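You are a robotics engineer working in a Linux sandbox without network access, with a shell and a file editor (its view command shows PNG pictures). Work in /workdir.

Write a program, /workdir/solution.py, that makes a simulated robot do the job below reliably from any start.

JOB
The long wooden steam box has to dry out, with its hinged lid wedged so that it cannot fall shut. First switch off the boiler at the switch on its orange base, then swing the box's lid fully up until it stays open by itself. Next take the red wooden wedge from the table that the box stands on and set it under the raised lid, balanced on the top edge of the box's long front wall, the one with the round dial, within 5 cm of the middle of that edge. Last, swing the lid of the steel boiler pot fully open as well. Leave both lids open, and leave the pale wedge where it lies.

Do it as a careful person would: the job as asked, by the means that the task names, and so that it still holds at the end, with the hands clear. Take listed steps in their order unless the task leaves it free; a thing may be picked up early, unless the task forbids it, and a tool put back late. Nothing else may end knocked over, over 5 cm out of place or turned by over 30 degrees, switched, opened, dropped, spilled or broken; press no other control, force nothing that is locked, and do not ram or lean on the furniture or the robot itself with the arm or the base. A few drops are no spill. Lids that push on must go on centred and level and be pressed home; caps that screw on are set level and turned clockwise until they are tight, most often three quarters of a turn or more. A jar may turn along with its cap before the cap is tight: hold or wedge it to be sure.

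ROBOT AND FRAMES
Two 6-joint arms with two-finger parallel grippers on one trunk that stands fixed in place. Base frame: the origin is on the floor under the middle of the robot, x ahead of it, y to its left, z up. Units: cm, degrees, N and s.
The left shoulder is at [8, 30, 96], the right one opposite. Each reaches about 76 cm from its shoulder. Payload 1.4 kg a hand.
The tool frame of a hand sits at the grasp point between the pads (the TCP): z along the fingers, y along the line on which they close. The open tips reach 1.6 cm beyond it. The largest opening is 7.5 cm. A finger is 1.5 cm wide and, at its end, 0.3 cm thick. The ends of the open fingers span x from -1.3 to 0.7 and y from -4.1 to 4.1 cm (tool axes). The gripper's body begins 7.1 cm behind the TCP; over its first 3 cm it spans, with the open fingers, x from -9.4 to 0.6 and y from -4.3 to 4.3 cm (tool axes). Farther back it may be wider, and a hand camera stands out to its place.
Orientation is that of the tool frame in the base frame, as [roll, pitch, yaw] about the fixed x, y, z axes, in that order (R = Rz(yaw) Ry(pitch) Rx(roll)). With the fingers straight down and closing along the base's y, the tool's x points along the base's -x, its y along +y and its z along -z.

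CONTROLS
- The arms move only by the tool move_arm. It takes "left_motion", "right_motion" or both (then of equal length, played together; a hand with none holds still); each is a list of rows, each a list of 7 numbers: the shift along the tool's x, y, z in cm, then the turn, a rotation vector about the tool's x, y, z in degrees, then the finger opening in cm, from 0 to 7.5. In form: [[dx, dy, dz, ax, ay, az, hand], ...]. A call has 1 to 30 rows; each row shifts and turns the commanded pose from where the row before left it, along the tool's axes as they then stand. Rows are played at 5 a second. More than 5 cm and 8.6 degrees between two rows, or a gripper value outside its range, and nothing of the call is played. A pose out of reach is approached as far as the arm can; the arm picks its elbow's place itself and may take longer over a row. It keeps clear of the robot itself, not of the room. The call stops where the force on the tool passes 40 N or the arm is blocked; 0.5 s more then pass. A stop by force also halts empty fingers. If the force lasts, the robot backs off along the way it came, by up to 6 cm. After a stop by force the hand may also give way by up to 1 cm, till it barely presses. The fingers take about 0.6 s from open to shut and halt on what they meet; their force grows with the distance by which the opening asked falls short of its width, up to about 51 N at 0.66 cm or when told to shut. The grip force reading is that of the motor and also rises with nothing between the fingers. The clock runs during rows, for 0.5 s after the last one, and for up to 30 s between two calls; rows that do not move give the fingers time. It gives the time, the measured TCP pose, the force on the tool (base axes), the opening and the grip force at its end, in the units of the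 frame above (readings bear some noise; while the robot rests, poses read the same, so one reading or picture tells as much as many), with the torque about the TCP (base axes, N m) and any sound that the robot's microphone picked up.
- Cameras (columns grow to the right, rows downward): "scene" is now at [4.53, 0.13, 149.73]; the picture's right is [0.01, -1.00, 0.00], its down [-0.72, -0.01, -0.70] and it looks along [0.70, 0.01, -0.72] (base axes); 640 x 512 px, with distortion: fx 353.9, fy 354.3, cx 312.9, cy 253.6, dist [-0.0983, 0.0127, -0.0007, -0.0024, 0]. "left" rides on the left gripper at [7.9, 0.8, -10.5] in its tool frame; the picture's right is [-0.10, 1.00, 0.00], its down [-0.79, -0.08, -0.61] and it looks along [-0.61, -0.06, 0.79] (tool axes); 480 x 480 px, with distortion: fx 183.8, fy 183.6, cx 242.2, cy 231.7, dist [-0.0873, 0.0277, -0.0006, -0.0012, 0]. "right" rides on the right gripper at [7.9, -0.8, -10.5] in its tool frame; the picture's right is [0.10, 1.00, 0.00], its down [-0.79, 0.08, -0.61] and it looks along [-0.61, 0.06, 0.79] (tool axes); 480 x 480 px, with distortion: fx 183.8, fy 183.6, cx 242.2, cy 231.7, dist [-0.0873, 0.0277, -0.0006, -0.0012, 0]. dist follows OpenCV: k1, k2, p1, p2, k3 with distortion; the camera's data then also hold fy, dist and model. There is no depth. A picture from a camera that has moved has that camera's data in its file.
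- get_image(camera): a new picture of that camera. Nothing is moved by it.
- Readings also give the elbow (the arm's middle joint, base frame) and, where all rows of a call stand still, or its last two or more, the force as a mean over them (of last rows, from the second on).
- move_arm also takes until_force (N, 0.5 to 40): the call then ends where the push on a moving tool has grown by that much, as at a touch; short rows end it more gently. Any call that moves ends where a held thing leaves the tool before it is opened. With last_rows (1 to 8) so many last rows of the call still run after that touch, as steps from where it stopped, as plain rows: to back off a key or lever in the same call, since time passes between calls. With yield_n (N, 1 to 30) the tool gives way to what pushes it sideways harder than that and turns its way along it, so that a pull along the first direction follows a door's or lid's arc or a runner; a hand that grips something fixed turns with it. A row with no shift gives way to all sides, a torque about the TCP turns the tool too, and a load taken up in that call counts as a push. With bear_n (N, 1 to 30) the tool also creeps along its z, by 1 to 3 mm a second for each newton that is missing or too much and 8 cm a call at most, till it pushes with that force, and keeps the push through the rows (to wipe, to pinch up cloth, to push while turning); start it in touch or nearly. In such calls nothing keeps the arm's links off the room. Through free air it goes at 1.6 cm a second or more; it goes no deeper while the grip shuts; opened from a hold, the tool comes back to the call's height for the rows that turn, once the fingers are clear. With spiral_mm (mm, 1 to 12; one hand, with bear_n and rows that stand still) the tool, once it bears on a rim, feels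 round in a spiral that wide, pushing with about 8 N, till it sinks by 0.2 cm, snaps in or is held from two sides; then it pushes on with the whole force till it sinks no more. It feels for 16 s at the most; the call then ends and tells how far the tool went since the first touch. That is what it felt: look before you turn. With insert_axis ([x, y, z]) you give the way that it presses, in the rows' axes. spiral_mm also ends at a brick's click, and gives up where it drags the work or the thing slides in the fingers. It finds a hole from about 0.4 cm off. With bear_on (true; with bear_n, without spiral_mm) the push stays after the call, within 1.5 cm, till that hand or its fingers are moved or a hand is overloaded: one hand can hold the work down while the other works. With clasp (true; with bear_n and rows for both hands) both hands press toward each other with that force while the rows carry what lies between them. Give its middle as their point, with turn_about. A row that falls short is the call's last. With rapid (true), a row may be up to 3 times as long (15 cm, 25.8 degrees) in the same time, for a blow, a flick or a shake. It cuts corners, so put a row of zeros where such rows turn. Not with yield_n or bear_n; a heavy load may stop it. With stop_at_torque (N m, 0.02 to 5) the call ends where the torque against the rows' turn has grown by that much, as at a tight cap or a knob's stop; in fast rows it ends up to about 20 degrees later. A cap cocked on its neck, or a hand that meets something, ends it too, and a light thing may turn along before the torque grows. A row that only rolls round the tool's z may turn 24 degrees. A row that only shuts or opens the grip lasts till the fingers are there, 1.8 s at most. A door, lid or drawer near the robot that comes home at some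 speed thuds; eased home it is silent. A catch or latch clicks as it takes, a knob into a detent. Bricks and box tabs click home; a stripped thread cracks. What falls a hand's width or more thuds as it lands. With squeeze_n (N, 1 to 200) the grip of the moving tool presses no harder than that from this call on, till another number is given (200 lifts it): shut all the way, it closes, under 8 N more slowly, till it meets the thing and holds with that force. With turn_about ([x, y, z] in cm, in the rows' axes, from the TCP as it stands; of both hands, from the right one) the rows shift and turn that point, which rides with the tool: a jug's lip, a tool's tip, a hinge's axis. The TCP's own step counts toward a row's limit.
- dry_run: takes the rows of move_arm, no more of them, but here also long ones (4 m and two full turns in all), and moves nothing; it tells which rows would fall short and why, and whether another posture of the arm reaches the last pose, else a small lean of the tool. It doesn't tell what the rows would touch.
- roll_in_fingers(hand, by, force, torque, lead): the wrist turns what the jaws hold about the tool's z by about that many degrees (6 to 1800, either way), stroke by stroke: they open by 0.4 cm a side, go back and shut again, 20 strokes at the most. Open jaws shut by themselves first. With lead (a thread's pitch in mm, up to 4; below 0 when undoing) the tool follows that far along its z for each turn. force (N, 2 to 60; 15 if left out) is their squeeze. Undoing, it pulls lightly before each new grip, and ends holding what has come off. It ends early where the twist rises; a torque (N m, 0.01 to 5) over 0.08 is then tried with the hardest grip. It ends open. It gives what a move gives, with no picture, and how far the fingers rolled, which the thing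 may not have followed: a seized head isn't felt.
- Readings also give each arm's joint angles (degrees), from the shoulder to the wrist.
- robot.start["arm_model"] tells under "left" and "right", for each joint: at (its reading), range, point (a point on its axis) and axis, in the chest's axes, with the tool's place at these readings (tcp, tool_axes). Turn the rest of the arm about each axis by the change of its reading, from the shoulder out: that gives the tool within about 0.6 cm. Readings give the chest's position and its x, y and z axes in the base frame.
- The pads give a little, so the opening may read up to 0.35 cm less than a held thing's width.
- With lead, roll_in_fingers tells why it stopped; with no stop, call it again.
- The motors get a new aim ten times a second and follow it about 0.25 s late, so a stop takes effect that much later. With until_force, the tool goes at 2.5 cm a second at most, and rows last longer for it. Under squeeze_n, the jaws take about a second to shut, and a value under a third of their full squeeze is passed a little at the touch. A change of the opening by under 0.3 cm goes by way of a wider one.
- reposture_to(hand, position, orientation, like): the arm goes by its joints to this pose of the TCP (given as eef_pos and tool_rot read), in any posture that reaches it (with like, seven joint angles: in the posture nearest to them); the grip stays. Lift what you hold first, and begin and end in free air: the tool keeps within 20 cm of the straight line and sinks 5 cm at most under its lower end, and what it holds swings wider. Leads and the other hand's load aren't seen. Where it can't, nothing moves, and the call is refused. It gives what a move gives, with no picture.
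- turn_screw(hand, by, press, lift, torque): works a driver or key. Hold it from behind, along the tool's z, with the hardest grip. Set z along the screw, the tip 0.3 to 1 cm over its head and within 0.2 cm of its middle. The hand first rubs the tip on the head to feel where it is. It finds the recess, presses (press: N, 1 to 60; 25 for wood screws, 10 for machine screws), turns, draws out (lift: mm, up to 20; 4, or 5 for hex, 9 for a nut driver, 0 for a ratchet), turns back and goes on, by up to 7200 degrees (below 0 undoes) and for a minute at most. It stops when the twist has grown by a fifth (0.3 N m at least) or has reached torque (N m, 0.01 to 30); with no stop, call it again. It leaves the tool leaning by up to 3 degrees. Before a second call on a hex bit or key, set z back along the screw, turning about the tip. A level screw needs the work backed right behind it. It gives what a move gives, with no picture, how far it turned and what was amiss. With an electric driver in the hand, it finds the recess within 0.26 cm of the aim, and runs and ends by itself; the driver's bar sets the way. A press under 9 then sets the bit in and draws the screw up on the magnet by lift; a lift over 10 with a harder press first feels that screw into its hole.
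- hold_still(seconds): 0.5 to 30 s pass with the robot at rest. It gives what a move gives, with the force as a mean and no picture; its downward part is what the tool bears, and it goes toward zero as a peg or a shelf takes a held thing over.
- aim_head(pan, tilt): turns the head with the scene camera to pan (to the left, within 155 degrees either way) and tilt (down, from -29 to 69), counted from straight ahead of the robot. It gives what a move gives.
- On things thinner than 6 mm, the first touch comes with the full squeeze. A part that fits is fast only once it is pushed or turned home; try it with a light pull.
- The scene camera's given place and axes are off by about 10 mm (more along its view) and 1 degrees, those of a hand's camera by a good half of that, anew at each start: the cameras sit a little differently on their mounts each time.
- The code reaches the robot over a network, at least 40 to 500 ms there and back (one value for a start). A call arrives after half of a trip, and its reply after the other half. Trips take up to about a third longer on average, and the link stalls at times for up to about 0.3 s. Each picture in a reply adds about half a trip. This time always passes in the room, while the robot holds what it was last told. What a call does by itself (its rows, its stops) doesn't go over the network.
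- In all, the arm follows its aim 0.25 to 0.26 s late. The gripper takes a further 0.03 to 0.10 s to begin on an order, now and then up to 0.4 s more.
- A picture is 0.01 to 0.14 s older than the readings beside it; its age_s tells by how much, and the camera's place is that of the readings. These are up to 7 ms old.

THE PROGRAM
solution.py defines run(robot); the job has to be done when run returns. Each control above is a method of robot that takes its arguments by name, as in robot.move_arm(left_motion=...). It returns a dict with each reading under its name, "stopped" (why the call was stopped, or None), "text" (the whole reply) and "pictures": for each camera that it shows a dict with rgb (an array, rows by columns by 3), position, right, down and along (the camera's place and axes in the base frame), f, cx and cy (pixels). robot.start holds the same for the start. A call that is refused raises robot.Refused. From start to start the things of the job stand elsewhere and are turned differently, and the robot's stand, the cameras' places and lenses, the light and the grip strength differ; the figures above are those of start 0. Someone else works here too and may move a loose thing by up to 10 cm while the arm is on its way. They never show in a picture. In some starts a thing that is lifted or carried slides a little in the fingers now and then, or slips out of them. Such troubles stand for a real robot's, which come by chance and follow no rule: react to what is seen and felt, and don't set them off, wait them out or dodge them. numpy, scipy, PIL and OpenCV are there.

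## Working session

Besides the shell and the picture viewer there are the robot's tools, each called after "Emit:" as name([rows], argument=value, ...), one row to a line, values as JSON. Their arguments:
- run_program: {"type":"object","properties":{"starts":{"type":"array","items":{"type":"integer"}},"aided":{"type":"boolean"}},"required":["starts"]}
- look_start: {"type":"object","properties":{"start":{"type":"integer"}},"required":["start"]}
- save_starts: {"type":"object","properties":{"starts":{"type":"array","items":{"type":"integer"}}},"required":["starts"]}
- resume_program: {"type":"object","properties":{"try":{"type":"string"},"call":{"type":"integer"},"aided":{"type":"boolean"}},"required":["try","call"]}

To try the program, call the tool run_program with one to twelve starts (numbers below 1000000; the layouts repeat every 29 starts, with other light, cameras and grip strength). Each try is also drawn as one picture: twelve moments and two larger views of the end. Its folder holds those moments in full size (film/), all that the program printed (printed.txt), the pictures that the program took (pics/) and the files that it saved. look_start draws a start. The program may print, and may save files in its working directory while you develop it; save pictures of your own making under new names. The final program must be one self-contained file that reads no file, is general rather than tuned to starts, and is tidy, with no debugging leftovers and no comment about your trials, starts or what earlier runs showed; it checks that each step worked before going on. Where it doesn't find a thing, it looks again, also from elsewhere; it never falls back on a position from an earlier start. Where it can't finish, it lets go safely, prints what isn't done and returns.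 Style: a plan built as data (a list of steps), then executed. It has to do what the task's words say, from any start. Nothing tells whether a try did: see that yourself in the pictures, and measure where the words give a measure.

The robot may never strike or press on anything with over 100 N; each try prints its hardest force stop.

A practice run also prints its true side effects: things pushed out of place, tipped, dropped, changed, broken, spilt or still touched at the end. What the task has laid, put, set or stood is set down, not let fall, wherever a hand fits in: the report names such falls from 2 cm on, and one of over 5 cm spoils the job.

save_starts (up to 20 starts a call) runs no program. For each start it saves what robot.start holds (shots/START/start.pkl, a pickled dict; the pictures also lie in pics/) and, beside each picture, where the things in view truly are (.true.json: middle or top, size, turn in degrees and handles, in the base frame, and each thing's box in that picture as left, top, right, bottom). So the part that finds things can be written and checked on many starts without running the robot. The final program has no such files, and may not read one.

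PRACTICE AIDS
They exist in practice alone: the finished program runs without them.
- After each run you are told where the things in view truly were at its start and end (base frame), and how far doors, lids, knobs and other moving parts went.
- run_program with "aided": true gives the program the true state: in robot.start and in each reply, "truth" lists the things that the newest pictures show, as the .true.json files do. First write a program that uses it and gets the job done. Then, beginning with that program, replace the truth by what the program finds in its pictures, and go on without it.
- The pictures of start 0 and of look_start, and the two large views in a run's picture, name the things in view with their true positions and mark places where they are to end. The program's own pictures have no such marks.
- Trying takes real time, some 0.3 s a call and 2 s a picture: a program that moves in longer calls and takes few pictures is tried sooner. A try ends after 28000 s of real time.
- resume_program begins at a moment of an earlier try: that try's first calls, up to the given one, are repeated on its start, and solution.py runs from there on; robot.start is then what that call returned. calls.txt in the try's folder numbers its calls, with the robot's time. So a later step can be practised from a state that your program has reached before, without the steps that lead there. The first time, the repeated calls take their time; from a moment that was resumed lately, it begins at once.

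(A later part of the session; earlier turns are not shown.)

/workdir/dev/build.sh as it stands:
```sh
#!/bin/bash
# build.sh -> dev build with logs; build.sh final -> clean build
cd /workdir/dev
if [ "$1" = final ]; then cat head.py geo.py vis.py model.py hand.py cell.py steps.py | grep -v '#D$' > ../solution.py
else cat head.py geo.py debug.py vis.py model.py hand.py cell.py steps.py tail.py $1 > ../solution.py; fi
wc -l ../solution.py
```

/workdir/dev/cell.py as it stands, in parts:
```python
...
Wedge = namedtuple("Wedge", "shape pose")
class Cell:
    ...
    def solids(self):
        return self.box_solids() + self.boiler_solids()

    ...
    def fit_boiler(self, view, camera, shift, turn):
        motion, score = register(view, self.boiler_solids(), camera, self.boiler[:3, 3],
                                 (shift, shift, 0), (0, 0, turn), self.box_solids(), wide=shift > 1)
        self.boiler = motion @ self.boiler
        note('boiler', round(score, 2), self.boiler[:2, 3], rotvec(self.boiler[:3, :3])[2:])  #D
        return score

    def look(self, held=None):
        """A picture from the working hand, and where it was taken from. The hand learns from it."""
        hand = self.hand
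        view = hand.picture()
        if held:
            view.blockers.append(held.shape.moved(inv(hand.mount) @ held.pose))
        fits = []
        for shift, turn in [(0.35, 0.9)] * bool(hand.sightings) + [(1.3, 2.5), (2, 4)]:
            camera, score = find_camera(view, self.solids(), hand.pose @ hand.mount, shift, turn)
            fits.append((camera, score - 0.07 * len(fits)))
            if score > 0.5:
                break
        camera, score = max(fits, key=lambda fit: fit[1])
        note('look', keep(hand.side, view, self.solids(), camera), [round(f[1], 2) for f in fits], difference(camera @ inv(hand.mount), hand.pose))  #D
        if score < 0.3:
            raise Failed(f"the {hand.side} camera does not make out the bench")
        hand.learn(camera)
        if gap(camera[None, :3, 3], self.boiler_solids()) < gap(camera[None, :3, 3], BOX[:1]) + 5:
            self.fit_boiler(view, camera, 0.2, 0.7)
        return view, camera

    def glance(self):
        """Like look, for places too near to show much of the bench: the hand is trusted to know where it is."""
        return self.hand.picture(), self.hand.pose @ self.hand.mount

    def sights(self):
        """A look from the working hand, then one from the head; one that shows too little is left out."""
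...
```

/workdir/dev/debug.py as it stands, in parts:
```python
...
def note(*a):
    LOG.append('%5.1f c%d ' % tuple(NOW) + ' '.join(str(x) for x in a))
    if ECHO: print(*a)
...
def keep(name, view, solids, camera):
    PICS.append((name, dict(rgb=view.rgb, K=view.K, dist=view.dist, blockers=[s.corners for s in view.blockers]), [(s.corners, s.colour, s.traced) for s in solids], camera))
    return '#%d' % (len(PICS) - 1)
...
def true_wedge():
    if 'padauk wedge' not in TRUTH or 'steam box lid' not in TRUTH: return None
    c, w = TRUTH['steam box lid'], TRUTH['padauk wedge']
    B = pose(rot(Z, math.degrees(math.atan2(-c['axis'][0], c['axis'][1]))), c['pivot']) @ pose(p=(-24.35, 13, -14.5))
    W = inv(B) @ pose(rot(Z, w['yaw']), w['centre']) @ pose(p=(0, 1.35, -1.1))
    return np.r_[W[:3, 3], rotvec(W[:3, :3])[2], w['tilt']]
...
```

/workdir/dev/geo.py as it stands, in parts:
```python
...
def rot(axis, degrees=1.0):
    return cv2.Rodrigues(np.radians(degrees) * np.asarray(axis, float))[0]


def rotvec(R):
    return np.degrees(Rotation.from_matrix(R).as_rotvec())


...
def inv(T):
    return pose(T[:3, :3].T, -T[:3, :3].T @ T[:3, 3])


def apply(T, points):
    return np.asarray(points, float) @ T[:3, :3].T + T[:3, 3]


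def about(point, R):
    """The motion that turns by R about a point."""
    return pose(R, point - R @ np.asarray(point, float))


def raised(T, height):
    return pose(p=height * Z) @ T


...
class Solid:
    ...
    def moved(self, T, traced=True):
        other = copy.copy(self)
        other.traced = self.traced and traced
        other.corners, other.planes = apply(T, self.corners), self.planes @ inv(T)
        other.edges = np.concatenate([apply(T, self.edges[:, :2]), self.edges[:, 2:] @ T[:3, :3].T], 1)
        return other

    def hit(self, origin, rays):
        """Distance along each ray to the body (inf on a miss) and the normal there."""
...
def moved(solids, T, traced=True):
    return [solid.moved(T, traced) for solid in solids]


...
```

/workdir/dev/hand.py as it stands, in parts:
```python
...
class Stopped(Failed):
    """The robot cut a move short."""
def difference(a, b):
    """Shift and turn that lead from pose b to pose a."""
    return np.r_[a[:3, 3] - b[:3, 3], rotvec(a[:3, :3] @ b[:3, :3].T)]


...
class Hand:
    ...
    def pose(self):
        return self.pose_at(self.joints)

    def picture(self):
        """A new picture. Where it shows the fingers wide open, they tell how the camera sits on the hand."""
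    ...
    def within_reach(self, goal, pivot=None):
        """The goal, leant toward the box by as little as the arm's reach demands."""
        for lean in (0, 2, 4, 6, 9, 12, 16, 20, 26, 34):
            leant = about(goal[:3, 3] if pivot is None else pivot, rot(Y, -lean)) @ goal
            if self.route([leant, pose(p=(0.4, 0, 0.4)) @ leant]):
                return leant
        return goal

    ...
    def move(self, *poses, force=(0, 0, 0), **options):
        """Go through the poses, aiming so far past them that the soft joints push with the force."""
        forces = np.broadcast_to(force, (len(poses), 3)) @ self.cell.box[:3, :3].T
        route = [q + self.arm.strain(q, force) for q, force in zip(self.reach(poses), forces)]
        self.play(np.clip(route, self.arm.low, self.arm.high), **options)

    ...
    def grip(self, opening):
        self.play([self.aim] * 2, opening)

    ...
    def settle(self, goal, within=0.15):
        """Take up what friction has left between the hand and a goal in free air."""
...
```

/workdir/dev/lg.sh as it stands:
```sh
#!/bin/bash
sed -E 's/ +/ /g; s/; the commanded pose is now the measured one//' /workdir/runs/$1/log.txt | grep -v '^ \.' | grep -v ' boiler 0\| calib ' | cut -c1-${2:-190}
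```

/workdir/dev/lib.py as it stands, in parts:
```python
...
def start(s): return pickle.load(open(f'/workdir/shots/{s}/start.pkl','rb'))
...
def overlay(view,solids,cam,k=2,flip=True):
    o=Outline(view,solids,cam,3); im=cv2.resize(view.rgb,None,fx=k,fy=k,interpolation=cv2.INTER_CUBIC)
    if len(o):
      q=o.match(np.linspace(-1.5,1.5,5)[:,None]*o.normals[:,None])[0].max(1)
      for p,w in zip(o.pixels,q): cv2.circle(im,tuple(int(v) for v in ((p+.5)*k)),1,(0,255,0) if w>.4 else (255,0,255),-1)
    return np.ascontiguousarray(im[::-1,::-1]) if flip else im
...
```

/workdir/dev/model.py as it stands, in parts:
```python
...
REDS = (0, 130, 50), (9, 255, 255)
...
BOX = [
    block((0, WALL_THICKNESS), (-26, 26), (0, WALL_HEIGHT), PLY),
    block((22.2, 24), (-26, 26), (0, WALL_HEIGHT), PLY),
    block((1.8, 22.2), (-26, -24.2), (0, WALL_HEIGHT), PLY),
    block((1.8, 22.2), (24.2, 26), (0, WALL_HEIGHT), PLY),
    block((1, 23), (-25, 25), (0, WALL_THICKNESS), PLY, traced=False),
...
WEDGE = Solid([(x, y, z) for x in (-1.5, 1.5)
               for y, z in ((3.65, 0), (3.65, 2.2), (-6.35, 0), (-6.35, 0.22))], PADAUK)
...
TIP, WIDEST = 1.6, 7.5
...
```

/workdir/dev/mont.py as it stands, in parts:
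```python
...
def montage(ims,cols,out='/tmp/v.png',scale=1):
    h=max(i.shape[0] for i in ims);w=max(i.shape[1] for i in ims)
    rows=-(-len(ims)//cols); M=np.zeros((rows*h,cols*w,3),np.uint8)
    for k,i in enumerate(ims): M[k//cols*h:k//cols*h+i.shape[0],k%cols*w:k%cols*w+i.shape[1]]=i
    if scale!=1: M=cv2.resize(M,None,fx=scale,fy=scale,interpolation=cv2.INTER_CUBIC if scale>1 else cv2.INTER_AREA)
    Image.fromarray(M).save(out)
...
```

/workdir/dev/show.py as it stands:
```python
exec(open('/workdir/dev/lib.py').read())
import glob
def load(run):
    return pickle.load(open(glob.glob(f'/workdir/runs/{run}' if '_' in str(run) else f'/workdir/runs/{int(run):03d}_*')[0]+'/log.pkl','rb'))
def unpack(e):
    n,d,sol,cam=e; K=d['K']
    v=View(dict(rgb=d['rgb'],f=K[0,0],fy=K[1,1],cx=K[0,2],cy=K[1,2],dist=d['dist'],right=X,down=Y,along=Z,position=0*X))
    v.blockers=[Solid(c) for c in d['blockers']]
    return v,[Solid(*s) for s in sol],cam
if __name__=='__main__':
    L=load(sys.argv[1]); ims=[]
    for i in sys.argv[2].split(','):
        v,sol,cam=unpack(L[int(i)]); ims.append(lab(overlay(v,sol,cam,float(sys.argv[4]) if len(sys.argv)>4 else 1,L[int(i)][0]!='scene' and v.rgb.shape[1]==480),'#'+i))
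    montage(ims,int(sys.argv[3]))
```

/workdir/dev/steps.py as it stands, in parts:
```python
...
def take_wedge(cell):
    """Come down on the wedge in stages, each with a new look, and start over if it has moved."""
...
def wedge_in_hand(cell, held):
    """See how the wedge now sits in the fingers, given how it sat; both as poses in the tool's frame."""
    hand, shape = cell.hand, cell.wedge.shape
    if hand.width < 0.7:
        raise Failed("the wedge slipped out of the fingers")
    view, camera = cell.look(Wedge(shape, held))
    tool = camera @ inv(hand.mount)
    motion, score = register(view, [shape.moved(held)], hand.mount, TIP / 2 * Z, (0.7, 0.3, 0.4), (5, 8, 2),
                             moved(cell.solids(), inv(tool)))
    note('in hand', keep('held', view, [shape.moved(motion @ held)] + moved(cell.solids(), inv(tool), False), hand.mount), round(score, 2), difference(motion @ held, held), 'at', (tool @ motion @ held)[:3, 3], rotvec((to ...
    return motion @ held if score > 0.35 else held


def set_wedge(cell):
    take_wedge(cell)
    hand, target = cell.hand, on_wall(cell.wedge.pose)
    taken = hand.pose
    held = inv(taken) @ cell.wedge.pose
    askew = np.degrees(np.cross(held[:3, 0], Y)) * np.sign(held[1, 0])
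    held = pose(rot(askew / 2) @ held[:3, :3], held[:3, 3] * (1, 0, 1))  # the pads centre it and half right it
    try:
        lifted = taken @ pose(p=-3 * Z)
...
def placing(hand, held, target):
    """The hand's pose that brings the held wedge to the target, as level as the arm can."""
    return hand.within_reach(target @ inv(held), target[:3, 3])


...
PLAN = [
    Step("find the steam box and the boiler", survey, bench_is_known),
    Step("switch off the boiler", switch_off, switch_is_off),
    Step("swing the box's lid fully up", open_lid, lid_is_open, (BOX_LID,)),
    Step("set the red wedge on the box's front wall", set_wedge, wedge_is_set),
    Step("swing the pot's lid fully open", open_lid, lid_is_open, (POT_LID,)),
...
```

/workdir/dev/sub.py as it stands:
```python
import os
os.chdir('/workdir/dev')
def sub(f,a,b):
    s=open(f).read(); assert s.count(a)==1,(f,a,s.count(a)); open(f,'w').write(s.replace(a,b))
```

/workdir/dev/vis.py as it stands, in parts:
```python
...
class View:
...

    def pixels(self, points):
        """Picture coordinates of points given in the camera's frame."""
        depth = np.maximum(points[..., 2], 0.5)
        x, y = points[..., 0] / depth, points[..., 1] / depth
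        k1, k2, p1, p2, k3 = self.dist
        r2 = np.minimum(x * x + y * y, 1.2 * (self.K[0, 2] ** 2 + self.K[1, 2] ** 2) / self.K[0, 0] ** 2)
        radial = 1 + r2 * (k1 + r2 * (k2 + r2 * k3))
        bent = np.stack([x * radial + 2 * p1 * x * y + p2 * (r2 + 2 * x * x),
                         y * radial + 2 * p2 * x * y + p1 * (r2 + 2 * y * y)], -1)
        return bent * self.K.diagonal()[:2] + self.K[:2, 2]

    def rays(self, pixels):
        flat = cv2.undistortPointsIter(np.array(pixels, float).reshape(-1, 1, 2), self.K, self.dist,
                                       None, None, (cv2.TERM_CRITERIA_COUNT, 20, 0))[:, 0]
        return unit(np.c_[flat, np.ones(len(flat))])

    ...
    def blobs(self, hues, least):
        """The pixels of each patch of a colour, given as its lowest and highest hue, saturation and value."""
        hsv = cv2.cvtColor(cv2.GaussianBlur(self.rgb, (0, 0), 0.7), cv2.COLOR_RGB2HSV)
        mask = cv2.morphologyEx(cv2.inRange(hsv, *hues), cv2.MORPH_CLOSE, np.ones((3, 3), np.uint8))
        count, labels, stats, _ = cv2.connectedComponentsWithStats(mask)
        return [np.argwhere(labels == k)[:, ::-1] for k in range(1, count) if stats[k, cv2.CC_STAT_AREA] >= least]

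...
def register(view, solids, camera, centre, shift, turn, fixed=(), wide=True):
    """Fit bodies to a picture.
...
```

```bash
cd /workdir/dev; cat > /tmp/h.py <<'EOF'
exec(open('/workdir/dev/show.py').read().split("if __name__")[0])
def kabsch(A,B):
    R,_=Rotation.align_vectors(B-B.mean(0),A-A.mean(0)); R=R.as_matrix(); return pose(R,B.mean(0)-R@A.mean(0))
rng=np.random.default_rng(1)
res={}
for run in ['015_start55','015_start2','015_start3','015_start4','015_start5']+['016_start%d'%s for s in (7,8,10,11,13,14)]:
    L=[e for e in load(run) if e[0]=='held']
    ref=kabsch(WEDGE.corners,unpack(L[-1])[1][0].corners)
    for e in L:
        v,sol,cam=unpack(e)
        tool=inv(kabsch(BOX[0].corners,sol[1].corners)); solids=moved(sol[1:],tool); camera=tool@cam
        v.blockers=v.blockers[:-1]
        gs=[pose(p=s*rng.normal(size=3)*(0.25,0.05,0.15))@about(TIP/2*Z,rot(s*rng.normal(size=3)*(1.5,2.5,0.5)))@ref for s in (1,1,1,2.5,2.5,2.5)]
        for k,g in enumerate(gs):
            def cover(px,T): return np.isfinite(WEDGE.moved(T).hit(camera[:3,3],v.rays(px[::5])@camera[:3,:3].T)[0])
            px=max(v.blobs(REDS,40),key=lambda p:cover(p,tool@g).sum())
            fits=[]
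            for wide in (False,True):
                m,sc=register(v,[WEDGE.moved(tool@g)],camera,apply(tool,TIP/2*Z),(0.3,0.7,0.4),(8,5,2),solids,wide)
                d=np.r_[difference(inv(tool)@m@tool@g,ref),sc,cover(px,m@tool@g).mean()]
                fits.append(d)
            for name,d in (('local',fits[0]),('wide',fits[1]),('best',max(fits,key=lambda d:d[6])),('bestcov',max(fits,key=lambda d:d[6]+d[7]))):
                res.setdefault((name,k//3),[]).append(d)
                if abs(d[4])>3.5 and name!='local': print(run,name,k,d)
for n,d in res.items():
    d=np.array(d); print(n,'mean',d.mean(0),'sd',d.std(0)[:6],'max',np.abs(d).max(0)[:6], 'min',d[:,6:].min(0))
EOF
python3 /tmp/h.py | tail -24
```

```text
('local', 0) mean [-0.   -0.    0.02 -0.16 -0.18  0.11  0.79  0.99] sd [0.01 0.01 0.03 0.48 0.15 0.16] max [0.03 0.04 0.08 1.74 0.61 0.72] min [0.69 0.97]
('wide', 0) mean [-0.   -0.    0.02 -0.16 -0.18  0.1   0.79  0.99] sd [0.01 0.01 0.03 0.48 0.14 0.16] max [0.03 0.04 0.08 1.73 0.61 0.73] min [0.69 0.97]
('best', 0) mean [-0.   -0.    0.02 -0.17 -0.18  0.1   0.79  0.99] sd [0.01 0.01 0.03 0.48 0.15 0.14] max [0.03 0.04 0.08 1.73 0.61 0.72] min [0.69 0.97]
('bestcov', 0) mean [-0.   -0.    0.02 -0.17 -0.18  0.1   0.79  0.99] sd [0.01 0.01 0.03 0.48 0.15 0.14] max [0.03 0.04 0.08 1.73 0.61 0.72] min [0.69 0.97]
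('local', 1) mean [-0.   -0.02 -0.04  0.37 -0.88  0.07  0.67  0.96] sd [0.48 0.07 0.17 1.8  2.97 0.59] max [ 2.28  0.33  0.84 10.99 11.57  1.92] min [0.  0.6]
('wide', 1) mean [-0.   -0.01  0.02 -0.04 -0.19  0.14  0.78  0.98] sd [0.02 0.05 0.03 0.61 0.16 0.35] max [0.05 0.36 0.1  1.77 0.57 1.33] min [0.47 0.86]
('best', 1) mean [-0.   -0.01  0.02 -0.04 -0.19  0.13  0.78  0.98] sd [0.02 0.05 0.03 0.61 0.16 0.35] max [0.05 0.36 0.1  1.77 0.57 1.33] min [0.47 0.86]
('bestcov', 1) mean [-0.   -0.01  0.02 -0.04 -0.19  0.13  0.78  0.98] sd [0.02 0.05 0.03 0.61 0.16 0.35] max [0.05 0.36 0.1  1.77 0.57 1.33] min [0.47 0.86]
```

```bash
cd /workdir/dev; cat > /tmp/e.py <<'EOF'
from sub import *
s=open('steps.py').read()
a=s.index('    view, camera = cell.look(Wedge(shape, held))'); b=s.index('def set_wedge')
s=s[:a]+'''    view = hand.picture()
    camera = cell.locate(view.behind(shape.moved(inv(hand.mount) @ held)))
    tool = camera @ inv(hand.mount)
    motion, score = register(view, [shape.moved(tool @ held)], camera, apply(tool, TIP / 2 * Z),
                             (0.3, 0.7, 0.4), (8, 5, 2), cell.solids())
    note('in hand', keep('held', view, [shape.moved(motion @ tool @ held)] + moved(cell.solids(), np.eye(4), False), camera), round(score, 2), difference(inv(tool) @ motion @ tool @ held, held), 'at', (motion @ tool @ held)[:3, 3], rotvec((motion @ tool @ held)[:3, :3]), 'true', true_wedge(), hand.width)  #D
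    return inv(tool) @ motion @ tool @ held if score > 0.4 else held


'''+s[b:]
open('steps.py','w').write(s)
sub('cell.py','''    def look(self, held=None):
        """A picture from the working hand, and where it was taken from. The hand learns from it."""
        hand = self.hand
        view = hand.picture()
        if held:
            view.blockers.append(held.shape.moved(inv(hand.mount) @ held.pose))
        fits = []
''','''    def locate(self, view):
        """Where the working hand has just taken a picture from. The hand learns from it."""
        hand, fits = self.hand, []
''')
sub('cell.py','''            self.fit_boiler(view, camera, 0.2, 0.7)
        return view, camera
''','''            self.fit_boiler(view, camera, 0.2, 0.7)
        return camera

    def look(self):
        """A picture from the working hand, and where it was taken from."""
        view = self.hand.picture()
        return view, self.locate(view)
''')
sub('vis.py','''    def pixels(self, points):
''','''    def behind(self, solid):
        """The same picture, taken to be blocked by one more body."""
        other = copy.copy(self)
        other.blockers = self.blockers + [solid]
        return other

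    def pixels(self, points):
''')
EOF
PYTHONPATH=$PYTHONPATH:/workdir/dev python3 /tmp/e.py; ./build.sh
```

```text
1343 ../solution.py
```

Emit:
run_program(starts=[9,15,16,19,20,21,22,23], aided=true)

```text
start 9: the program ran to its end; ended at 210 s after 115 calls; force stops 0; side effects: none; picture: runs/017_start9/film.png
truly, at the start (base frame, cm): steam boiler switch middle [42.9, -28.0, 77.9], turned to 50.0 degrees (shut 0.0, open 50.0); steam box lid middle [57.9, 13.0, 86.0], turned to -0.0 degrees (shut 0.0, open 105.0); padauk wedge middle [41.2, 35.4, 73.5], turned 0.0 degrees; boiler lid middle [57.7, -28.0, 94.7], turned to -0.0 degrees (shut 0.0, open 110.0); pine wedge middle [41.5, -5.6, 73.5], turned 0.0 degrees
truly, at the end (base frame, cm): steam boiler switch middle [43.0, -28.0, 76.3], turned to 0.1 degrees (shut 0.0, open 50.0); steam box lid middle [72.7, 13.0, 99.1], turned to 105.0 degrees (shut 0.0, open 105.0); padauk wedge middle [46.8, 11.5, 86.1], turned 0.0 degrees; boiler lid middle [69.6, -28.0, 102.7], turned to 110.0 degrees (shut 0.0, open 110.0); pine wedge middle [41.5, -5.6, 73.5], turned 0.0 degrees
truly, parts that move: steam boiler switch turns from 0 (shut) to 50 (open) degrees: 50 at the start, 0.1 to 50 on the way, 0.1 at the end; steam box lid turns from 0 (shut) to 105 (open) degrees: -0 at the start, -0 to 105 on the way, 105 at the end; boiler lid turns from 0 (shut) to 110 (open) degrees: -0 at the start, -0 to 110 on the way, 110 at the end

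start 15: the program ran to its end; ended at 160 s after 113 calls; force stops 0; side effects: none; picture: runs/017_start15/film.png
truly, at the start (base frame, cm): steam boiler switch middle [47.9, -28.0, 77.9], turned to 50.0 degrees (shut 0.0, open 50.0); steam box lid middle [62.9, 13.0, 86.0], turned to -0.0 degrees (shut 0.0, open 105.0); padauk wedge middle [46.2, 26.0, 73.5], turned 0.0 degrees; boiler lid middle [62.7, -28.0, 94.7], turned to -0.0 degrees (shut 0.0, open 110.0); pine wedge middle [46.5, -15.0, 73.5], turned 0.0 degrees
truly, at the end (base frame, cm): steam boiler switch middle [48.0, -28.0, 76.3], turned to 0.1 degrees (shut 0.0, open 50.0); steam box lid middle [77.7, 13.0, 99.1], turned to 105.0 degrees (shut 0.0, open 105.0); padauk wedge middle [51.9, 11.9, 86.1], turned 0.0 degrees; boiler lid middle [74.6, -28.0, 102.7], turned to 110.0 degrees (shut 0.0, open 110.0); pine wedge middle [46.5, -15.0, 73.5], turned 0.0 degrees
truly, parts that move: steam boiler switch turns from 0 (shut) to 50 (open) degrees: 50 at the start, 0.1 to 50 on the way, 0.1 at the end; steam box lid turns from 0 (shut) to 105 (open) degrees: -0 at the start, -0 to 105 on the way, 105 at the end; boiler lid turns from 0 (shut) to 110 (open) degrees: -0 at the start, -0 to 110 on the way, 110 at the end

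start 16: the program ran to its end; ended at 192 s after 119 calls; force stops 0; side effects: none; picture: runs/017_start16/film.png
truly, at the start (base frame, cm): steam boiler switch middle [47.9, -28.0, 77.9], turned to 50.0 degrees (shut 0.0, open 50.0); steam box lid middle [62.9, 13.0, 86.0], turned to -0.0 degrees (shut 0.0, open 105.0); padauk wedge middle [46.2, 25.5, 73.5], turned 0.0 degrees; boiler lid middle [62.7, -28.0, 94.7], turned to -0.0 degrees (shut 0.0, open 110.0); pine wedge middle [46.5, -15.5, 73.5], turned 0.0 degrees
truly, at the end (base frame, cm): steam boiler switch middle [48.0, -28.0, 76.3], turned to 0.1 degrees (shut 0.0, open 50.0); steam box lid middle [77.7, 13.0, 99.1], turned to 105.0 degrees (shut 0.0, open 105.0); padauk wedge middle [51.8, 11.8, 86.1], turned 0.0 degrees; boiler lid middle [74.6, -28.0, 102.7], turned to 110.0 degrees (shut 0.0, open 110.0); pine wedge middle [46.5, -15.5, 73.5], turned 0.0 degrees
truly, parts that move: steam boiler switch turns from 0 (shut) to 50 (open) degrees: 50 at the start, 0.1 to 50 on the way, 0.1 at the end; steam box lid turns from 0 (shut) to 105 (open) degrees: -0 at the start, -0 to 105 on the way, 105 at the end; boiler lid turns from 0 (shut) to 110 (open) degrees: -0 at the start, -0 to 110 on the way, 110 at the end

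start 19: the program ran to its end; ended at 159 s after 116 calls; force stops 0; side effects: none; picture: runs/017_start19/film.png
truly, at the start (base frame, cm): steam boiler switch middle [42.9, -28.0, 77.9], turned to 50.0 degrees (shut 0.0, open 50.0); steam box lid middle [57.9, 13.0, 86.0], turned to -0.0 degrees (shut 0.0, open 105.0); padauk wedge middle [41.2, 22.0, 73.5], turned 0.0 degrees; boiler lid middle [57.7, -28.0, 94.7], turned to -0.0 degrees (shut 0.0, open 110.0); pine wedge middle [41.5, -19.0, 73.5], turned 0.0 degrees
truly, at the end (base frame, cm): steam boiler switch middle [43.0, -28.0, 76.3], turned to 0.1 degrees (shut 0.0, open 50.0); steam box lid middle [72.7, 13.0, 99.1], turned to 105.0 degrees (shut 0.0, open 105.0); padauk wedge middle [46.9, 11.8, 86.1], turned 1.0 degrees; boiler lid middle [69.6, -28.0, 102.7], turned to 110.0 degrees (shut 0.0, open 110.0); pine wedge middle [41.5, -19.0, 73.5], turned 0.0 degrees
truly, parts that move: steam boiler switch turns from 0 (shut) to 50 (open) degrees: 50 at the start, 0.1 to 50 on the way, 0.1 at the end; steam box lid turns from 0 (shut) to 105 (open) degrees: -0 at the start, -0 to 105 on the way, 105 at the end; boiler lid turns from 0 (shut) to 110 (open) degrees: -0 at the start, -0 to 110 on the way, 110 at the end

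start 20: the program ran to its end; ended at 170 s after 112 calls; force stops 0; side effects: none; picture: runs/017_start20/film.png
truly, at the start (base frame, cm): steam boiler switch middle [42.9, -28.0, 77.9], turned to 50.0 degrees (shut 0.0, open 50.0); steam box lid middle [57.9, 13.0, 86.0], turned to -0.0 degrees (shut 0.0, open 105.0); padauk wedge middle [41.2, 23.1, 73.5], turned 0.0 degrees; boiler lid middle [57.7, -28.0, 94.7], turned to -0.0 degrees (shut 0.0, open 110.0); pine wedge middle [41.5, -17.9, 73.5], turned 0.0 degrees
truly, at the end (base frame, cm): steam boiler switch middle [43.0, -28.0, 76.3], turned to 0.1 degrees (shut 0.0, open 50.0); steam box lid middle [72.7, 13.0, 99.1], turned to 105.0 degrees (shut 0.0, open 105.0); padauk wedge middle [46.9, 11.8, 86.1], turned 0.0 degrees; boiler lid middle [69.6, -28.0, 102.7], turned to 110.0 degrees (shut 0.0, open 110.0); pine wedge middle [41.5, -17.9, 73.5], turned 0.0 degrees
truly, parts that move: steam boiler switch turns from 0 (shut) to 50 (open) degrees: 50 at the start, 0.1 to 50 on the way, 0.1 at the end; steam box lid turns from 0 (shut) to 105 (open) degrees: -0 at the start, -0 to 105 on the way, 105 at the end; boiler lid turns from 0 (shut) to 110 (open) degrees: -0 at the start, -0 to 110 on the way, 110 at the end

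start 21: the program ran to its end; ended at 160 s after 114 calls; force stops 0; side effects: none; picture: runs/017_start21/film.png
truly, at the start (base frame, cm): steam boiler switch middle [47.9, -23.0, 77.9], turned to 50.0 degrees (shut 0.0, open 50.0); steam box lid middle [62.9, 18.0, 86.0], turned to -0.0 degrees (shut 0.0, open 105.0); padauk wedge middle [46.2, 29.4, 73.5], turned 0.0 degrees; boiler lid middle [62.7, -23.0, 94.7], turned to -0.0 degrees (shut 0.0, open 110.0); pine wedge middle [46.5, -11.6, 73.5], turned 0.0 degrees
truly, at the end (base frame, cm): steam boiler switch middle [48.0, -23.0, 76.3], turned to 0.1 degrees (shut 0.0, open 50.0); steam box lid middle [77.7, 18.0, 99.1], turned to 105.0 degrees (shut 0.0, open 105.0); padauk wedge middle [52.0, 16.9, 86.1], turned 0.0 degrees; boiler lid middle [74.6, -23.0, 102.7], turned to 110.0 degrees (shut 0.0, open 110.0); pine wedge middle [46.5, -11.6, 73.5], turned 0.0 degrees
truly, parts that move: steam boiler switch turns from 0 (shut) to 50 (open) degrees: 50 at the start, 0.1 to 50 on the way, 0.1 at the end; steam box lid turns from 0 (shut) to 105 (open) degrees: -0 at the start, -0 to 105 on the way, 105 at the end; boiler lid turns from 0 (shut) to 110 (open) degrees: -0 at the start, -0 to 110 on the way, 110 at the end

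start 22: the program ran to its end; ended at 184 s after 113 calls; force stops 0; side effects: none; picture: runs/017_start22/film.png
truly, at the start (base frame, cm): steam boiler switch middle [42.9, -28.0, 77.9], turned to 50.0 degrees (shut 0.0, open 50.0); steam box lid middle [57.9, 13.0, 86.0], turned to -0.0 degrees (shut 0.0, open 105.0); padauk wedge middle [41.2, 25.8, 73.5], turned 0.0 degrees; boiler lid middle [57.7, -28.0, 94.7], turned to -0.0 degrees (shut 0.0, open 110.0); pine wedge middle [41.5, -15.2, 73.5], turned 0.0 degrees
truly, at the end (base frame, cm): steam boiler switch middle [43.0, -28.0, 76.3], turned to 0.1 degrees (shut 0.0, open 50.0); steam box lid middle [72.7, 13.0, 99.1], turned to 105.0 degrees (shut 0.0, open 105.0); padauk wedge middle [46.8, 11.9, 86.1], turned 0.0 degrees; boiler lid middle [69.6, -28.0, 102.7], turned to 110.0 degrees (shut 0.0, open 110.0); pine wedge middle [41.5, -15.2, 73.5], turned 0.0 degrees
truly, parts that move: steam boiler switch turns from 0 (shut) to 50 (open) degrees: 50 at the start, 0.1 to 50 on the way, 0.1 at the end; steam box lid turns from 0 (shut) to 105 (open) degrees: -0 at the start, -0 to 105 on the way, 105 at the end; boiler lid turns from 0 (shut) to 110 (open) degrees: -0 at the start, -0 to 110 on the way, 110 at the end

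start 23: the program ran to its end; ended at 195 s after 114 calls; force stops 0; side effects: none; picture: runs/017_start23/film.png
truly, at the start (base frame, cm): steam boiler switch middle [47.9, -28.0, 77.9], turned to 50.0 degrees (shut 0.0, open 50.0); steam box lid middle [62.9, 13.0, 86.0], turned to -0.0 degrees (shut 0.0, open 105.0); padauk wedge middle [46.2, 34.0, 73.5], turned 0.0 degrees; boiler lid middle [62.7, -28.0, 94.7], turned to -0.0 degrees (shut 0.0, open 110.0); pine wedge middle [46.5, -7.0, 73.5], turned 0.0 degrees
truly, at the end (base frame, cm): steam boiler switch middle [48.0, -28.0, 76.3], turned to 0.1 degrees (shut 0.0, open 50.0); steam box lid middle [77.7, 13.0, 99.1], turned to 105.0 degrees (shut 0.0, open 105.0); padauk wedge middle [51.9, 11.8, 86.1], turned 0.0 degrees; boiler lid middle [74.6, -28.0, 102.7], turned to 110.0 degrees (shut 0.0, open 110.0); pine wedge middle [46.5, -7.0, 73.5], turned 0.0 degrees
truly, parts that move: steam boiler switch turns from 0 (shut) to 50 (open) degrees: 50 at the start, 0.1 to 50 on the way, 0.1 at the end; steam box lid turns from 0 (shut) to 105 (open) degrees: -0 at the start, -0 to 105 on the way, 105 at the end; boiler lid turns from 0 (shut) to 110 (open) degrees: -0 at the start, -0 to 110 on the way, 110 at the end
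```

```bash
cd /workdir/dev; ./lg.sh 017_start9 200 | sed -n '/gripped/,/released/p'; for s in 15 16 19 20 21 22 23; do echo == $s; cat ../runs/017_start$s/printed.txt | head -5; ./lg.sh 017_start$s 150 | grep -E "in hand|!!|FAILED" | grep -v click; done
```

```text
109.9 c42 gripped 2.96 [-4.97 23.75 -0. 1. 1. ]
118.3 c44 look #18 [0.76] [0.27 0.09 0.11 0.49 0.34 0.36]
118.3 c44 in hand #19 0.83 [-0.07 0.02 -0.04 -1.95 -1.17 -0.1 ] at [ 1.11 0.04 15.45] [-1.42 -1.93 0.08] true [ 0.95 0.05 15.4 0. 2. ] 2.91
121.1 c45 settled [-0.06 -0.03 -0.02 0.15 0.36 0.19] dq [ 0.12 0.6 -0.52 0.12 0.49 0.16]
121.1 c45 look #20 [0.76] [-0.05 0.24 0.02 0.33 0.03 0.09]
121.1 c45 in hand #21 0.82 [-0. -0.02 0. 0.45 -0.09 0.22] at [ 0.76 0.22 13.5 ] [0.39 0.84 0.07] true [ 0.75 0.05 13.4 0. 1. ] 2.91
123.9 c46 settled [ 0.03 -0.01 -0.14 0.3 0.11 -0.09] dq [ 0.11 -0.81 0.11 -0.11 0.33 0.48]
125.2 c47 down [ 0.08 0.1 0.27 0.08 -0.12 0.21] [ 0.85 -0.05 12.7 0. 1. ] [-0.13 -0.68 0.48 -0.44 -0.39 -0.01]
127.2 c48 down [ 0.01 -0.08 0.13 -0.15 -0.34 -0.09] [ 0.85 -0.05 12.7 0. 1. ] [ 0.06 0.83 0.58 -0.68 -0.43 -0.17]
128.7 c49 down [ 0.09 0.06 0.05 -0.15 -0.35 0.21] [ 0.85 -0.15 12.7 0. 1. ] [-0.08 1.38 0.9 -1.14 -0.06 0.11]
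132.0 c51 released [ 0.85 -0.15 12.6 0. 0. ]
== 15
 88.4 c41 in hand #17 0.8 [ 0.07 0.01 0.1 -2.17 0.86 0.03] at [ 1.27 0.15 15.43] [ 0.64 -1.96 0.39] true [ 1.15 0.45 15.3 0. 3. ] 2.88
 93.7 c45 in hand #19 0.8 [ 0. 0.01 -0. -0.24 0.09 -0.19] at [ 0.86 -0.13 13.42] [ 0.19 -0.15 -0.09] true [ 0.75 0.15 13.3 0. 1. ] 2.88
== 16
103.8 c43 in hand #17 0.84 [-0. -0.05 -0.05 0.73 0.14 -0.02] at [ 1.06 -0.16 15.39] [-0.18 -1.37 -0.01] true [ 0.95 0.05 15.3 0. 2. ] 2.92
108.1 c45 in hand #19 0.82 [ 0.01 -0. -0.01 0.1 0.06 -0.01] at [ 0.87 -0.08 13.47] [0.13 0.38 0.02] true [ 0.85 0.15 13.3 0. 1. ] 2.92
== 19
 88.2 c42 in hand #17 0.79 [-0.02 -0.02 -0.06 -2.81 -0.53 0.4 ] at [ 0.97 -0.08 15.52] [-0.66 -2.69 -0.44] true [ 0.85 0.15 15.4 0. 3. ] 2.89
 90.1 c43 in hand #19 0.79 [-0.01 -0. 0.01 -0.06 -0.05 0.07] at [ 0.86 -0.23 13.6 ] [-0.07 -0.26 -0.08] true [ 0.85 -0.15 13.5 0. 1. ] 2.89
== 20
 92.3 c39 in hand #17 0.79 [-0.1 -0.03 -0.02 0.05 -0.23 0.18] at [ 1.04 -0.19 15.32] [-0.53 -0.03 0.09] true [ 0.95 0.05 15.2 0. 0. ] 2.94
 94.9 c40 in hand #19 0.79 [ 0. -0.01 -0.01 0.16 0.06 0.09] at [ 0.93 -0.07 13.53] [-0.12 0.08 0.03] true [ 0.85 0.15 13.4 0. 1. ] 2.94
== 21
 92.3 c46 in hand #17 0.76 [-0.03 -0.05 -0.01 0.09 -0.27 0.45] at [ 1.17 -0.18 15.32] [-1.2 0.15 -0.45] true [ 1.17 0.15 15.3 -1. 0. ] 2.93
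 94.6 c47 in hand #19 0.78 [-0. -0. 0.01 0.06 -0.03 -0.08] at [ 0.97 0.04 13.44] [ 0.23 -0.21 0.31] true [ 0.95 0.35 13.4 0. 2. ] 2.93
== 22
 99.5 c42 in hand #17 0.8 [-0.1 -0.03 -0.04 -0.35 -0.19 -0.13] at [ 1.03 -0.09 15.5 ] [-0.62 -0.26 0.32] true [ 0.95 0.15 15.4 0. 1. ] 2.94
103.1 c44 in hand #19 0.79 [ 0.01 -0. -0. -0.05 0.08 0.07] at [ 0.96 0.09 13.51] [ 0.02 -0.07 0.11] true [ 0.95 0.25 13.4 0. 1. ] 2.94
== 23
111.2 c44 in hand #19 0.77 [-0.19 -0.1 0.16 -0.35 -0.75 -0.21] at [ 0.96 0.08 15.45] [-0.63 -0.22 0.12] true [ 0.95 0.25 15.4 0. 1. ] 2.93
114.1 c45 in hand #21 0.72 [-0.01 -0.01 0. 0.23 -0.11 0.07] at [ 0.82 0.1 13.36] [0.02 0.3 0.46] true [ 0.83 0.25 13.3 1. 1. ] 2.93
```

```bash
cd /workdir/dev; ls ../shots | tr '\n' ' '; cat > mkdrop.py <<'EOF'
import pickle,sys
# usage: start:x,y,z,yaw,roll ...
table={}
for a in sys.argv[1:]:
    s,v=a.split(':'); st=pickle.load(open(f'/workdir/shots/{s}/start.pkl','rb'))
    table[round(float(st['pictures']['scene']['f']),1)]=[float(x) for x in v.split(',')]
open('ex6.py','w').write('''
DROPS=%r
_first=[True]
def dropping(cell):
    if not _first[0]: return set_wedge(cell)
    _first[0]=False
    f=cell.robot.start['pictures']['scene']['f']
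    x,y,z,yaw,roll=DROPS[min(DROPS,key=lambda k:abs(k-f))]
    take_wedge(cell); hand=cell.hand; taken=hand.pose; held=inv(taken)@cell.wedge.pose
    lifted=taken@pose(p=-3*Z); goal=placing(hand,held,pose(rot(Z,yaw)@rot(Y,roll),(x,y,z)))
    hand.move(lifted,hand.within_reach(raised(lifted,max(0,goal[2,3]-lifted[2,3]))),goal,pace=1.5)
    hand.settle(goal,0.3)
    hand.grip(4.5); hand.grip(4.5); hand.grip(0) if z>3 else None
    note('DROPPED',true_wedge())
    hand.aim, hand.aim_is_sure = hand.joints, False
    raise Stopped('test drop')
PLAN[3]=PLAN[3]._replace(act=dropping)
'''%table)
EOF
python3 mkdrop.py 15:-4.8,14,12,0,0 16:3,10,15,0,0 19:0.9,14,15,0,0 20:-0.6,12,15,0,0 21:2.2,3,15,0,0; ./build.sh ex6.py
```

```text
0 1 10 11 12 13 14 15 16 17 18 19 2 20 21 22 23 24 25 26 27 28 3 4 5 6 7 8 9 1360 ../solution.py
```

Emit:
run_program(starts=[15,16,19,20,21], aided=true)

```text
start 15: the program ran to its end; ended at 144 s after 104 calls; force stops 0; side effects: padauk wedge tipped; padauk wedge was dropped, not set down; picture: runs/018_start15/film.png
truly, at the start (base frame, cm): steam boiler switch middle [47.9, -28.0, 77.9], turned to 50.0 degrees (shut 0.0, open 50.0); steam box lid middle [62.9, 13.0, 86.0], turned to -0.0 degrees (shut 0.0, open 105.0); padauk wedge middle [46.2, 26.0, 73.5], turned 0.0 degrees; boiler lid middle [62.7, -28.0, 94.7], turned to -0.0 degrees (shut 0.0, open 110.0); pine wedge middle [46.5, -15.0, 73.5], turned 0.0 degrees
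truly, at the end (base frame, cm): steam boiler switch middle [48.0, -28.0, 76.3], turned to 0.1 degrees (shut 0.0, open 50.0); steam box lid middle [77.7, 13.0, 99.1], turned to 105.0 degrees (shut 0.0, open 105.0); padauk wedge middle [19.2, -1.7, 6.1], turned 107.0 degrees; boiler lid middle [62.7, -28.0, 94.7], turned to -0.0 degrees (shut 0.0, open 110.0); pine wedge middle [46.5, -15.0, 73.5], turned 0.0 degrees
truly, parts that move: steam boiler switch turns from 0 (shut) to 50 (open) degrees: 50 at the start, 0.1 to 50 on the way, 0.1 at the end; steam box lid turns from 0 (shut) to 105 (open) degrees: -0 at the start, -0 to 105 on the way, 105 at the end; boiler lid turns from 0 (shut) to 110 (open) degrees: -0 at the start, -0 to -0 on the way, -0 at the end
Trying to set the red wedge on the box's front wall: test drop.
check failed set the red wedge on the box's front wall
Trying to set the red wedge on the box's front wall: the red wedge is nowhere on the bench.
check failed set the red wedge on the box's front wall
Trying to set the red wedge on the box's front wall: the red wedge is nowhere on the bench.
check failed set the red wedge on the box's front wall
Trying to set the red wedge on the box's front wall: the red wedge is nowhere on the bench.
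check failed set the red wedge on the box's front wall
Not done: set the red wedge on the box's front wall.
Not done: swing the pot's lid fully open.

start 16: the program ran to its end; ended at 155 s after 75 calls; force stops 0; side effects: padauk wedge was dropped, not set down; picture: runs/018_start16/film.png
truly, at the start (base frame, cm): steam boiler switch middle [47.9, -28.0, 77.9], turned to 50.0 degrees (shut 0.0, open 50.0); steam box lid middle [62.9, 13.0, 86.0], turned to -0.0 degrees (shut 0.0, open 105.0); padauk wedge middle [46.2, 25.5, 73.5], turned 0.0 degrees; boiler lid middle [62.7, -28.0, 94.7], turned to -0.0 degrees (shut 0.0, open 110.0); pine wedge middle [46.5, -15.5, 73.5], turned 0.0 degrees
truly, at the end (base frame, cm): steam boiler switch middle [48.0, -28.0, 76.3], turned to 0.1 degrees (shut 0.0, open 50.0); steam box lid middle [77.7, 13.0, 99.1], turned to 105.0 degrees (shut 0.0, open 105.0); padauk wedge middle [64.7, 27.3, 75.3], turned 107.0 degrees; boiler lid middle [62.7, -28.0, 94.7], turned to -0.0 degrees (shut 0.0, open 110.0); pine wedge middle [46.5, -15.5, 73.5], turned 0.0 degrees
truly, parts that move: steam boiler switch turns from 0 (shut) to 50 (open) degrees: 50 at the start, 0.1 to 50 on the way, 0.1 at the end; steam box lid turns from 0 (shut) to 105 (open) degrees: -0 at the start, -0 to 105 on the way, 105 at the end; boiler lid turns from 0 (shut) to 110 (open) degrees: -0 at the start, -0 to -0 on the way, -0 at the end
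Trying to set the red wedge on the box's front wall: test drop.
check failed set the red wedge on the box's front wall
Trying to set the red wedge on the box's front wall: neither hand reaches there.
check failed set the red wedge on the box's front wall
Trying to set the red wedge on the box's front wall: neither hand reaches there.
check failed set the red wedge on the box's front wall
Trying to set the red wedge on the box's front wall: neither hand reaches there.
check failed set the red wedge on the box's front wall
Not done: set the red wedge on the box's front wall.
Not done: swing the pot's lid fully open.

start 19: the program ran to its end; ended at 188 s after 140 calls; force stops 0; side effects: none; picture: runs/018_start19/film.png
truly, at the start (base frame, cm): steam boiler switch middle [42.9, -28.0, 77.9], turned to 50.0 degrees (shut 0.0, open 50.0); steam box lid middle [57.9, 13.0, 86.0], turned to -0.0 degrees (shut 0.0, open 105.0); padauk wedge middle [41.2, 22.0, 73.5], turned 0.0 degrees; boiler lid middle [57.7, -28.0, 94.7], turned to -0.0 degrees (shut 0.0, open 110.0); pine wedge middle [41.5, -19.0, 73.5], turned 0.0 degrees
truly, at the end (base frame, cm): steam boiler switch middle [43.0, -28.0, 76.3], turned to 0.1 degrees (shut 0.0, open 50.0); steam box lid middle [72.7, 13.0, 99.1], turned to 105.0 degrees (shut 0.0, open 105.0); padauk wedge middle [46.8, 11.7, 86.1], turned 0.0 degrees; boiler lid middle [69.6, -28.0, 102.7], turned to 110.0 degrees (shut 0.0, open 110.0); pine wedge middle [41.5, -19.0, 73.5], turned 0.0 degrees
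truly, parts that move: steam boiler switch turns from 0 (shut) to 50 (open) degrees: 50 at the start, 0.1 to 50 on the way, 0.1 at the end; steam box lid turns from 0 (shut) to 105 (open) degrees: -0 at the start, -0 to 105 on the way, 105 at the end; boiler lid turns from 0 (shut) to 110 (open) degrees: -0 at the start, -0 to 110 on the way, 110 at the end
Trying to set the red wedge on the box's front wall: test drop.
check failed set the red wedge on the box's front wall

start 20: the program ran to its end; ended at 168 s after 116 calls; force stops 0; side effects: padauk wedge tipped; padauk wedge on the floor; padauk wedge was dropped, not set down; picture: runs/018_start20/film.png
truly, at the start (base frame, cm): steam boiler switch middle [42.9, -28.0, 77.9], turned to 50.0 degrees (shut 0.0, open 50.0); steam box lid middle [57.9, 13.0, 86.0], turned to -0.0 degrees (shut 0.0, open 105.0); padauk wedge middle [41.2, 23.1, 73.5], turned 0.0 degrees; boiler lid middle [57.7, -28.0, 94.7], turned to -0.0 degrees (shut 0.0, open 110.0); pine wedge middle [41.5, -17.9, 73.5], turned 0.0 degrees
truly, at the end (base frame, cm): steam boiler switch middle [43.0, -28.0, 76.3], turned to 0.1 degrees (shut 0.0, open 50.0); steam box lid middle [72.7, 13.0, 99.1], turned to 105.0 degrees (shut 0.0, open 105.0); padauk wedge middle [35.8, 28.5, 0.1], turned -26.0 degrees; boiler lid middle [57.7, -28.0, 94.7], turned to -0.0 degrees (shut 0.0, open 110.0); pine wedge middle [41.5, -17.9, 73.5], turned 0.0 degrees
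truly, parts that move: steam boiler switch turns from 0 (shut) to 50 (open) degrees: 50 at the start, 0.1 to 50 on the way, 0.1 at the end; steam box lid turns from 0 (shut) to 105 (open) degrees: -0 at the start, -0 to 105 on the way, 105 at the end; boiler lid turns from 0 (shut) to 110 (open) degrees: -0 at the start, -0 to -0 on the way, -0 at the end
Trying to set the red wedge on the box's front wall: test drop.
check failed set the red wedge on the box's front wall
Trying to set the red wedge on the box's front wall: the red wedge is nowhere on the bench.
check failed set the red wedge on the box's front wall
Trying to set the red wedge on the box's front wall: the red wedge is nowhere on the bench.
check failed set the red wedge on the box's front wall
Trying to set the red wedge on the box's front wall: the red wedge is nowhere on the bench.
check failed set the red wedge on the box's front wall
Not done: set the red wedge on the box's front wall.
Not done: swing the pot's lid fully open.

start 21: the program ran to its end; ended at 164 s after 83 calls; force stops 0; side effects: padauk wedge was dropped, not set down; padauk wedge was let fall 12 cm into its place; picture: runs/018_start21/film.png
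truly, at the start (base frame, cm): steam boiler switch middle [47.9, -23.0, 77.9], turned to 50.0 degrees (shut 0.0, open 50.0); steam box lid middle [62.9, 18.0, 86.0], turned to -0.0 degrees (shut 0.0, open 105.0); padauk wedge middle [46.2, 29.4, 73.5], turned 0.0 degrees; boiler lid middle [62.7, -23.0, 94.7], turned to -0.0 degrees (shut 0.0, open 110.0); pine wedge middle [46.5, -11.6, 73.5], turned 0.0 degrees
truly, at the end (base frame, cm): steam boiler switch middle [48.0, -23.0, 76.3], turned to 0.1 degrees (shut 0.0, open 50.0); steam box lid middle [77.7, 18.0, 99.1], turned to 105.0 degrees (shut 0.0, open 105.0); padauk wedge middle [63.7, 21.7, 75.3], turned 94.0 degrees; boiler lid middle [62.7, -23.0, 94.7], turned to -0.0 degrees (shut 0.0, open 110.0); pine wedge middle [46.5, -11.6, 73.5], turned 0.0 degrees
truly, parts that move: steam boiler switch turns from 0 (shut) to 50 (open) degrees: 50 at the start, 0.1 to 50 on the way, 0.1 at the end; steam box lid turns from 0 (shut) to 105 (open) degrees: -0 at the start, -0 to 105 on the way, 105 at the end; boiler lid turns from 0 (shut) to 110 (open) degrees: -0 at the start, -0 to -0 on the way, -0 at the end
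Trying to set the red wedge on the box's front wall: test drop.
check failed set the red wedge on the box's front wall
Trying to set the red wedge on the box's front wall: neither hand reaches there.
check failed set the red wedge on the box's front wall
Trying to set the red wedge on the box's front wall: neither hand reaches there.
check failed set the red wedge on the box's front wall
Trying to set the red wedge on the box's front wall: neither hand reaches there.
check failed set the red wedge on the box's front wall
Not done: set the red wedge on the box's front wall.
Not done: swing the pot's lid fully open.
```

```bash
cd /workdir/dev; for s in 16 21; do ./lg.sh 018_start$s 200 | sed -n '/gripped/,$p' | head -14; done; grep "wedge?" ../runs/018_start16/log.txt | tail -8
```

```text
 95.7 c39 gripped 2.93 [-4.55 13.85 -0. 0. 0. ]
101.3 c41 settled [ 0.03 0.06 0.19 -0.03 -0.2 -0.08] dq [-0.05 1.09 -0.49 -0.04 0.31 -0.27]
105.6 c44 DROPPED [ 12.46 13.91 1.8 107. 0. ]
105.6 c44 FAILED set the red wedge on the box's front wall test drop
108.8 c46 look #16 [0.81] [ 0.25 -0.01 0.19 -0.33 -0.11 0.25]
108.8 c46 wedge #17 1.82 0 [12.29 13.99 2.27] [ -0.42 2.48 107.11] true [ 12.46 13.91 1.8 107. 0. ]
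108.8 c46 == set the red wedge on the box's front wall
108.8 c46 look #18 [0.82] [ 0.02 -0.01 0.04 -0.1 -0.03 0.07]
108.8 c46 wedge #19 1.84 0 [12.29 13.98 2.26] [ -0.28 2.51 107.07] true [ 12.46 13.91 1.8 107. 0. ]
108.8 c46 FAILED set the red wedge on the box's front wall neither hand reaches there
118.7 c47 look #20 [0.81] [-0. 0.07 -0.11 -0.01 0.17 0.09]
118.7 c47 wedge #21 1.85 0 [12.2 14.02 2.49] [ 0.42 2.62 106.94] true [ 12.46 13.91 1.8 107. 0. ]
118.7 c47 == set the red wedge on the box's front wall
118.7 c47 look #22 [0.8] [-0.01 0.02 -0.05 -0.01 0.05 0.08]
 91.1 c48 gripped 2.92 [-4.53 12.75 0.2 -1. 6. ]
 96.1 c49 settled [-0.04 -0.16 0.15 -0.39 -0.46 -0.31] dq [-0.11 0.88 -1.22 0.89 0.27 0.17]
 99.6 c52 DROPPED [11.4 3.61 1.8 94. 0. ]
 99.6 c52 FAILED set the red wedge on the box's front wall test drop
102.2 c54 look #16 [0.78] [ 0.3 -0.07 -0.09 -0.03 0.4 0.37]
102.2 c54 wedge #17 1.78 0 [11.18 3.51 2.36] [-0.38 2.54 94.35] true [11.4 3.61 1.8 94. 0. ]
102.2 c54 == set the red wedge on the box's front wall
102.2 c54 look #18 [0.77] [ 0.04 -0.06 0.02 -0.02 0.14 0.1 ]
102.2 c54 wedge #19 1.76 0 [11.17 3.47 2.38] [-0.05 2.55 94.25] true [11.4 3.61 1.8 94. 0. ]
102.2 c54 FAILED set the red wedge on the box's front wall neither hand reaches there
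115.2 c55 look #20 [0.75] [ 0.07 -0.12 0.06 -0.16 0.24 0.1 ]
115.2 c55 wedge #21 1.79 0 [11.08 3.42 2.63] [ 0.67 3.38 94.15] true [11.4 3.61 1.8 94. 0. ]
115.2 c55 == set the red wedge on the box's front wall
115.2 c55 look #22 [0.75] [ 0.03 -0.1 0.05 -0.1 0.13 0.06]
        . wedge? 0 0 0 0.8 0.81
        . wedge? 0 0 180 0.88 0.9
        . wedge? 0 1 0 0.49 0.54
        . wedge? 0 1 180 0.57 0.62
        . wedge? 3.2 0 0 0.85 1.0
        . wedge? 3.2 0 180 0.68 0.98
        . wedge? 3.2 1 0 0.61 0.58
        . wedge? 3.2 1 180 0.58 0.56
```

```bash
cd /workdir/dev; cat > /tmp/s.py <<'EOF'
exec(open('/workdir/dev/show.py').read().split("if __name__")[0])
ims=[]
for run,i in (('018_start16',17),('018_start21',17)):
    v,sol,cam=unpack(load(run)[i]); ims.append(overlay(v,sol,cam,1.4))
montage(ims,2)
EOF
python3 /tmp/s.py
```

```text
(no output)
```

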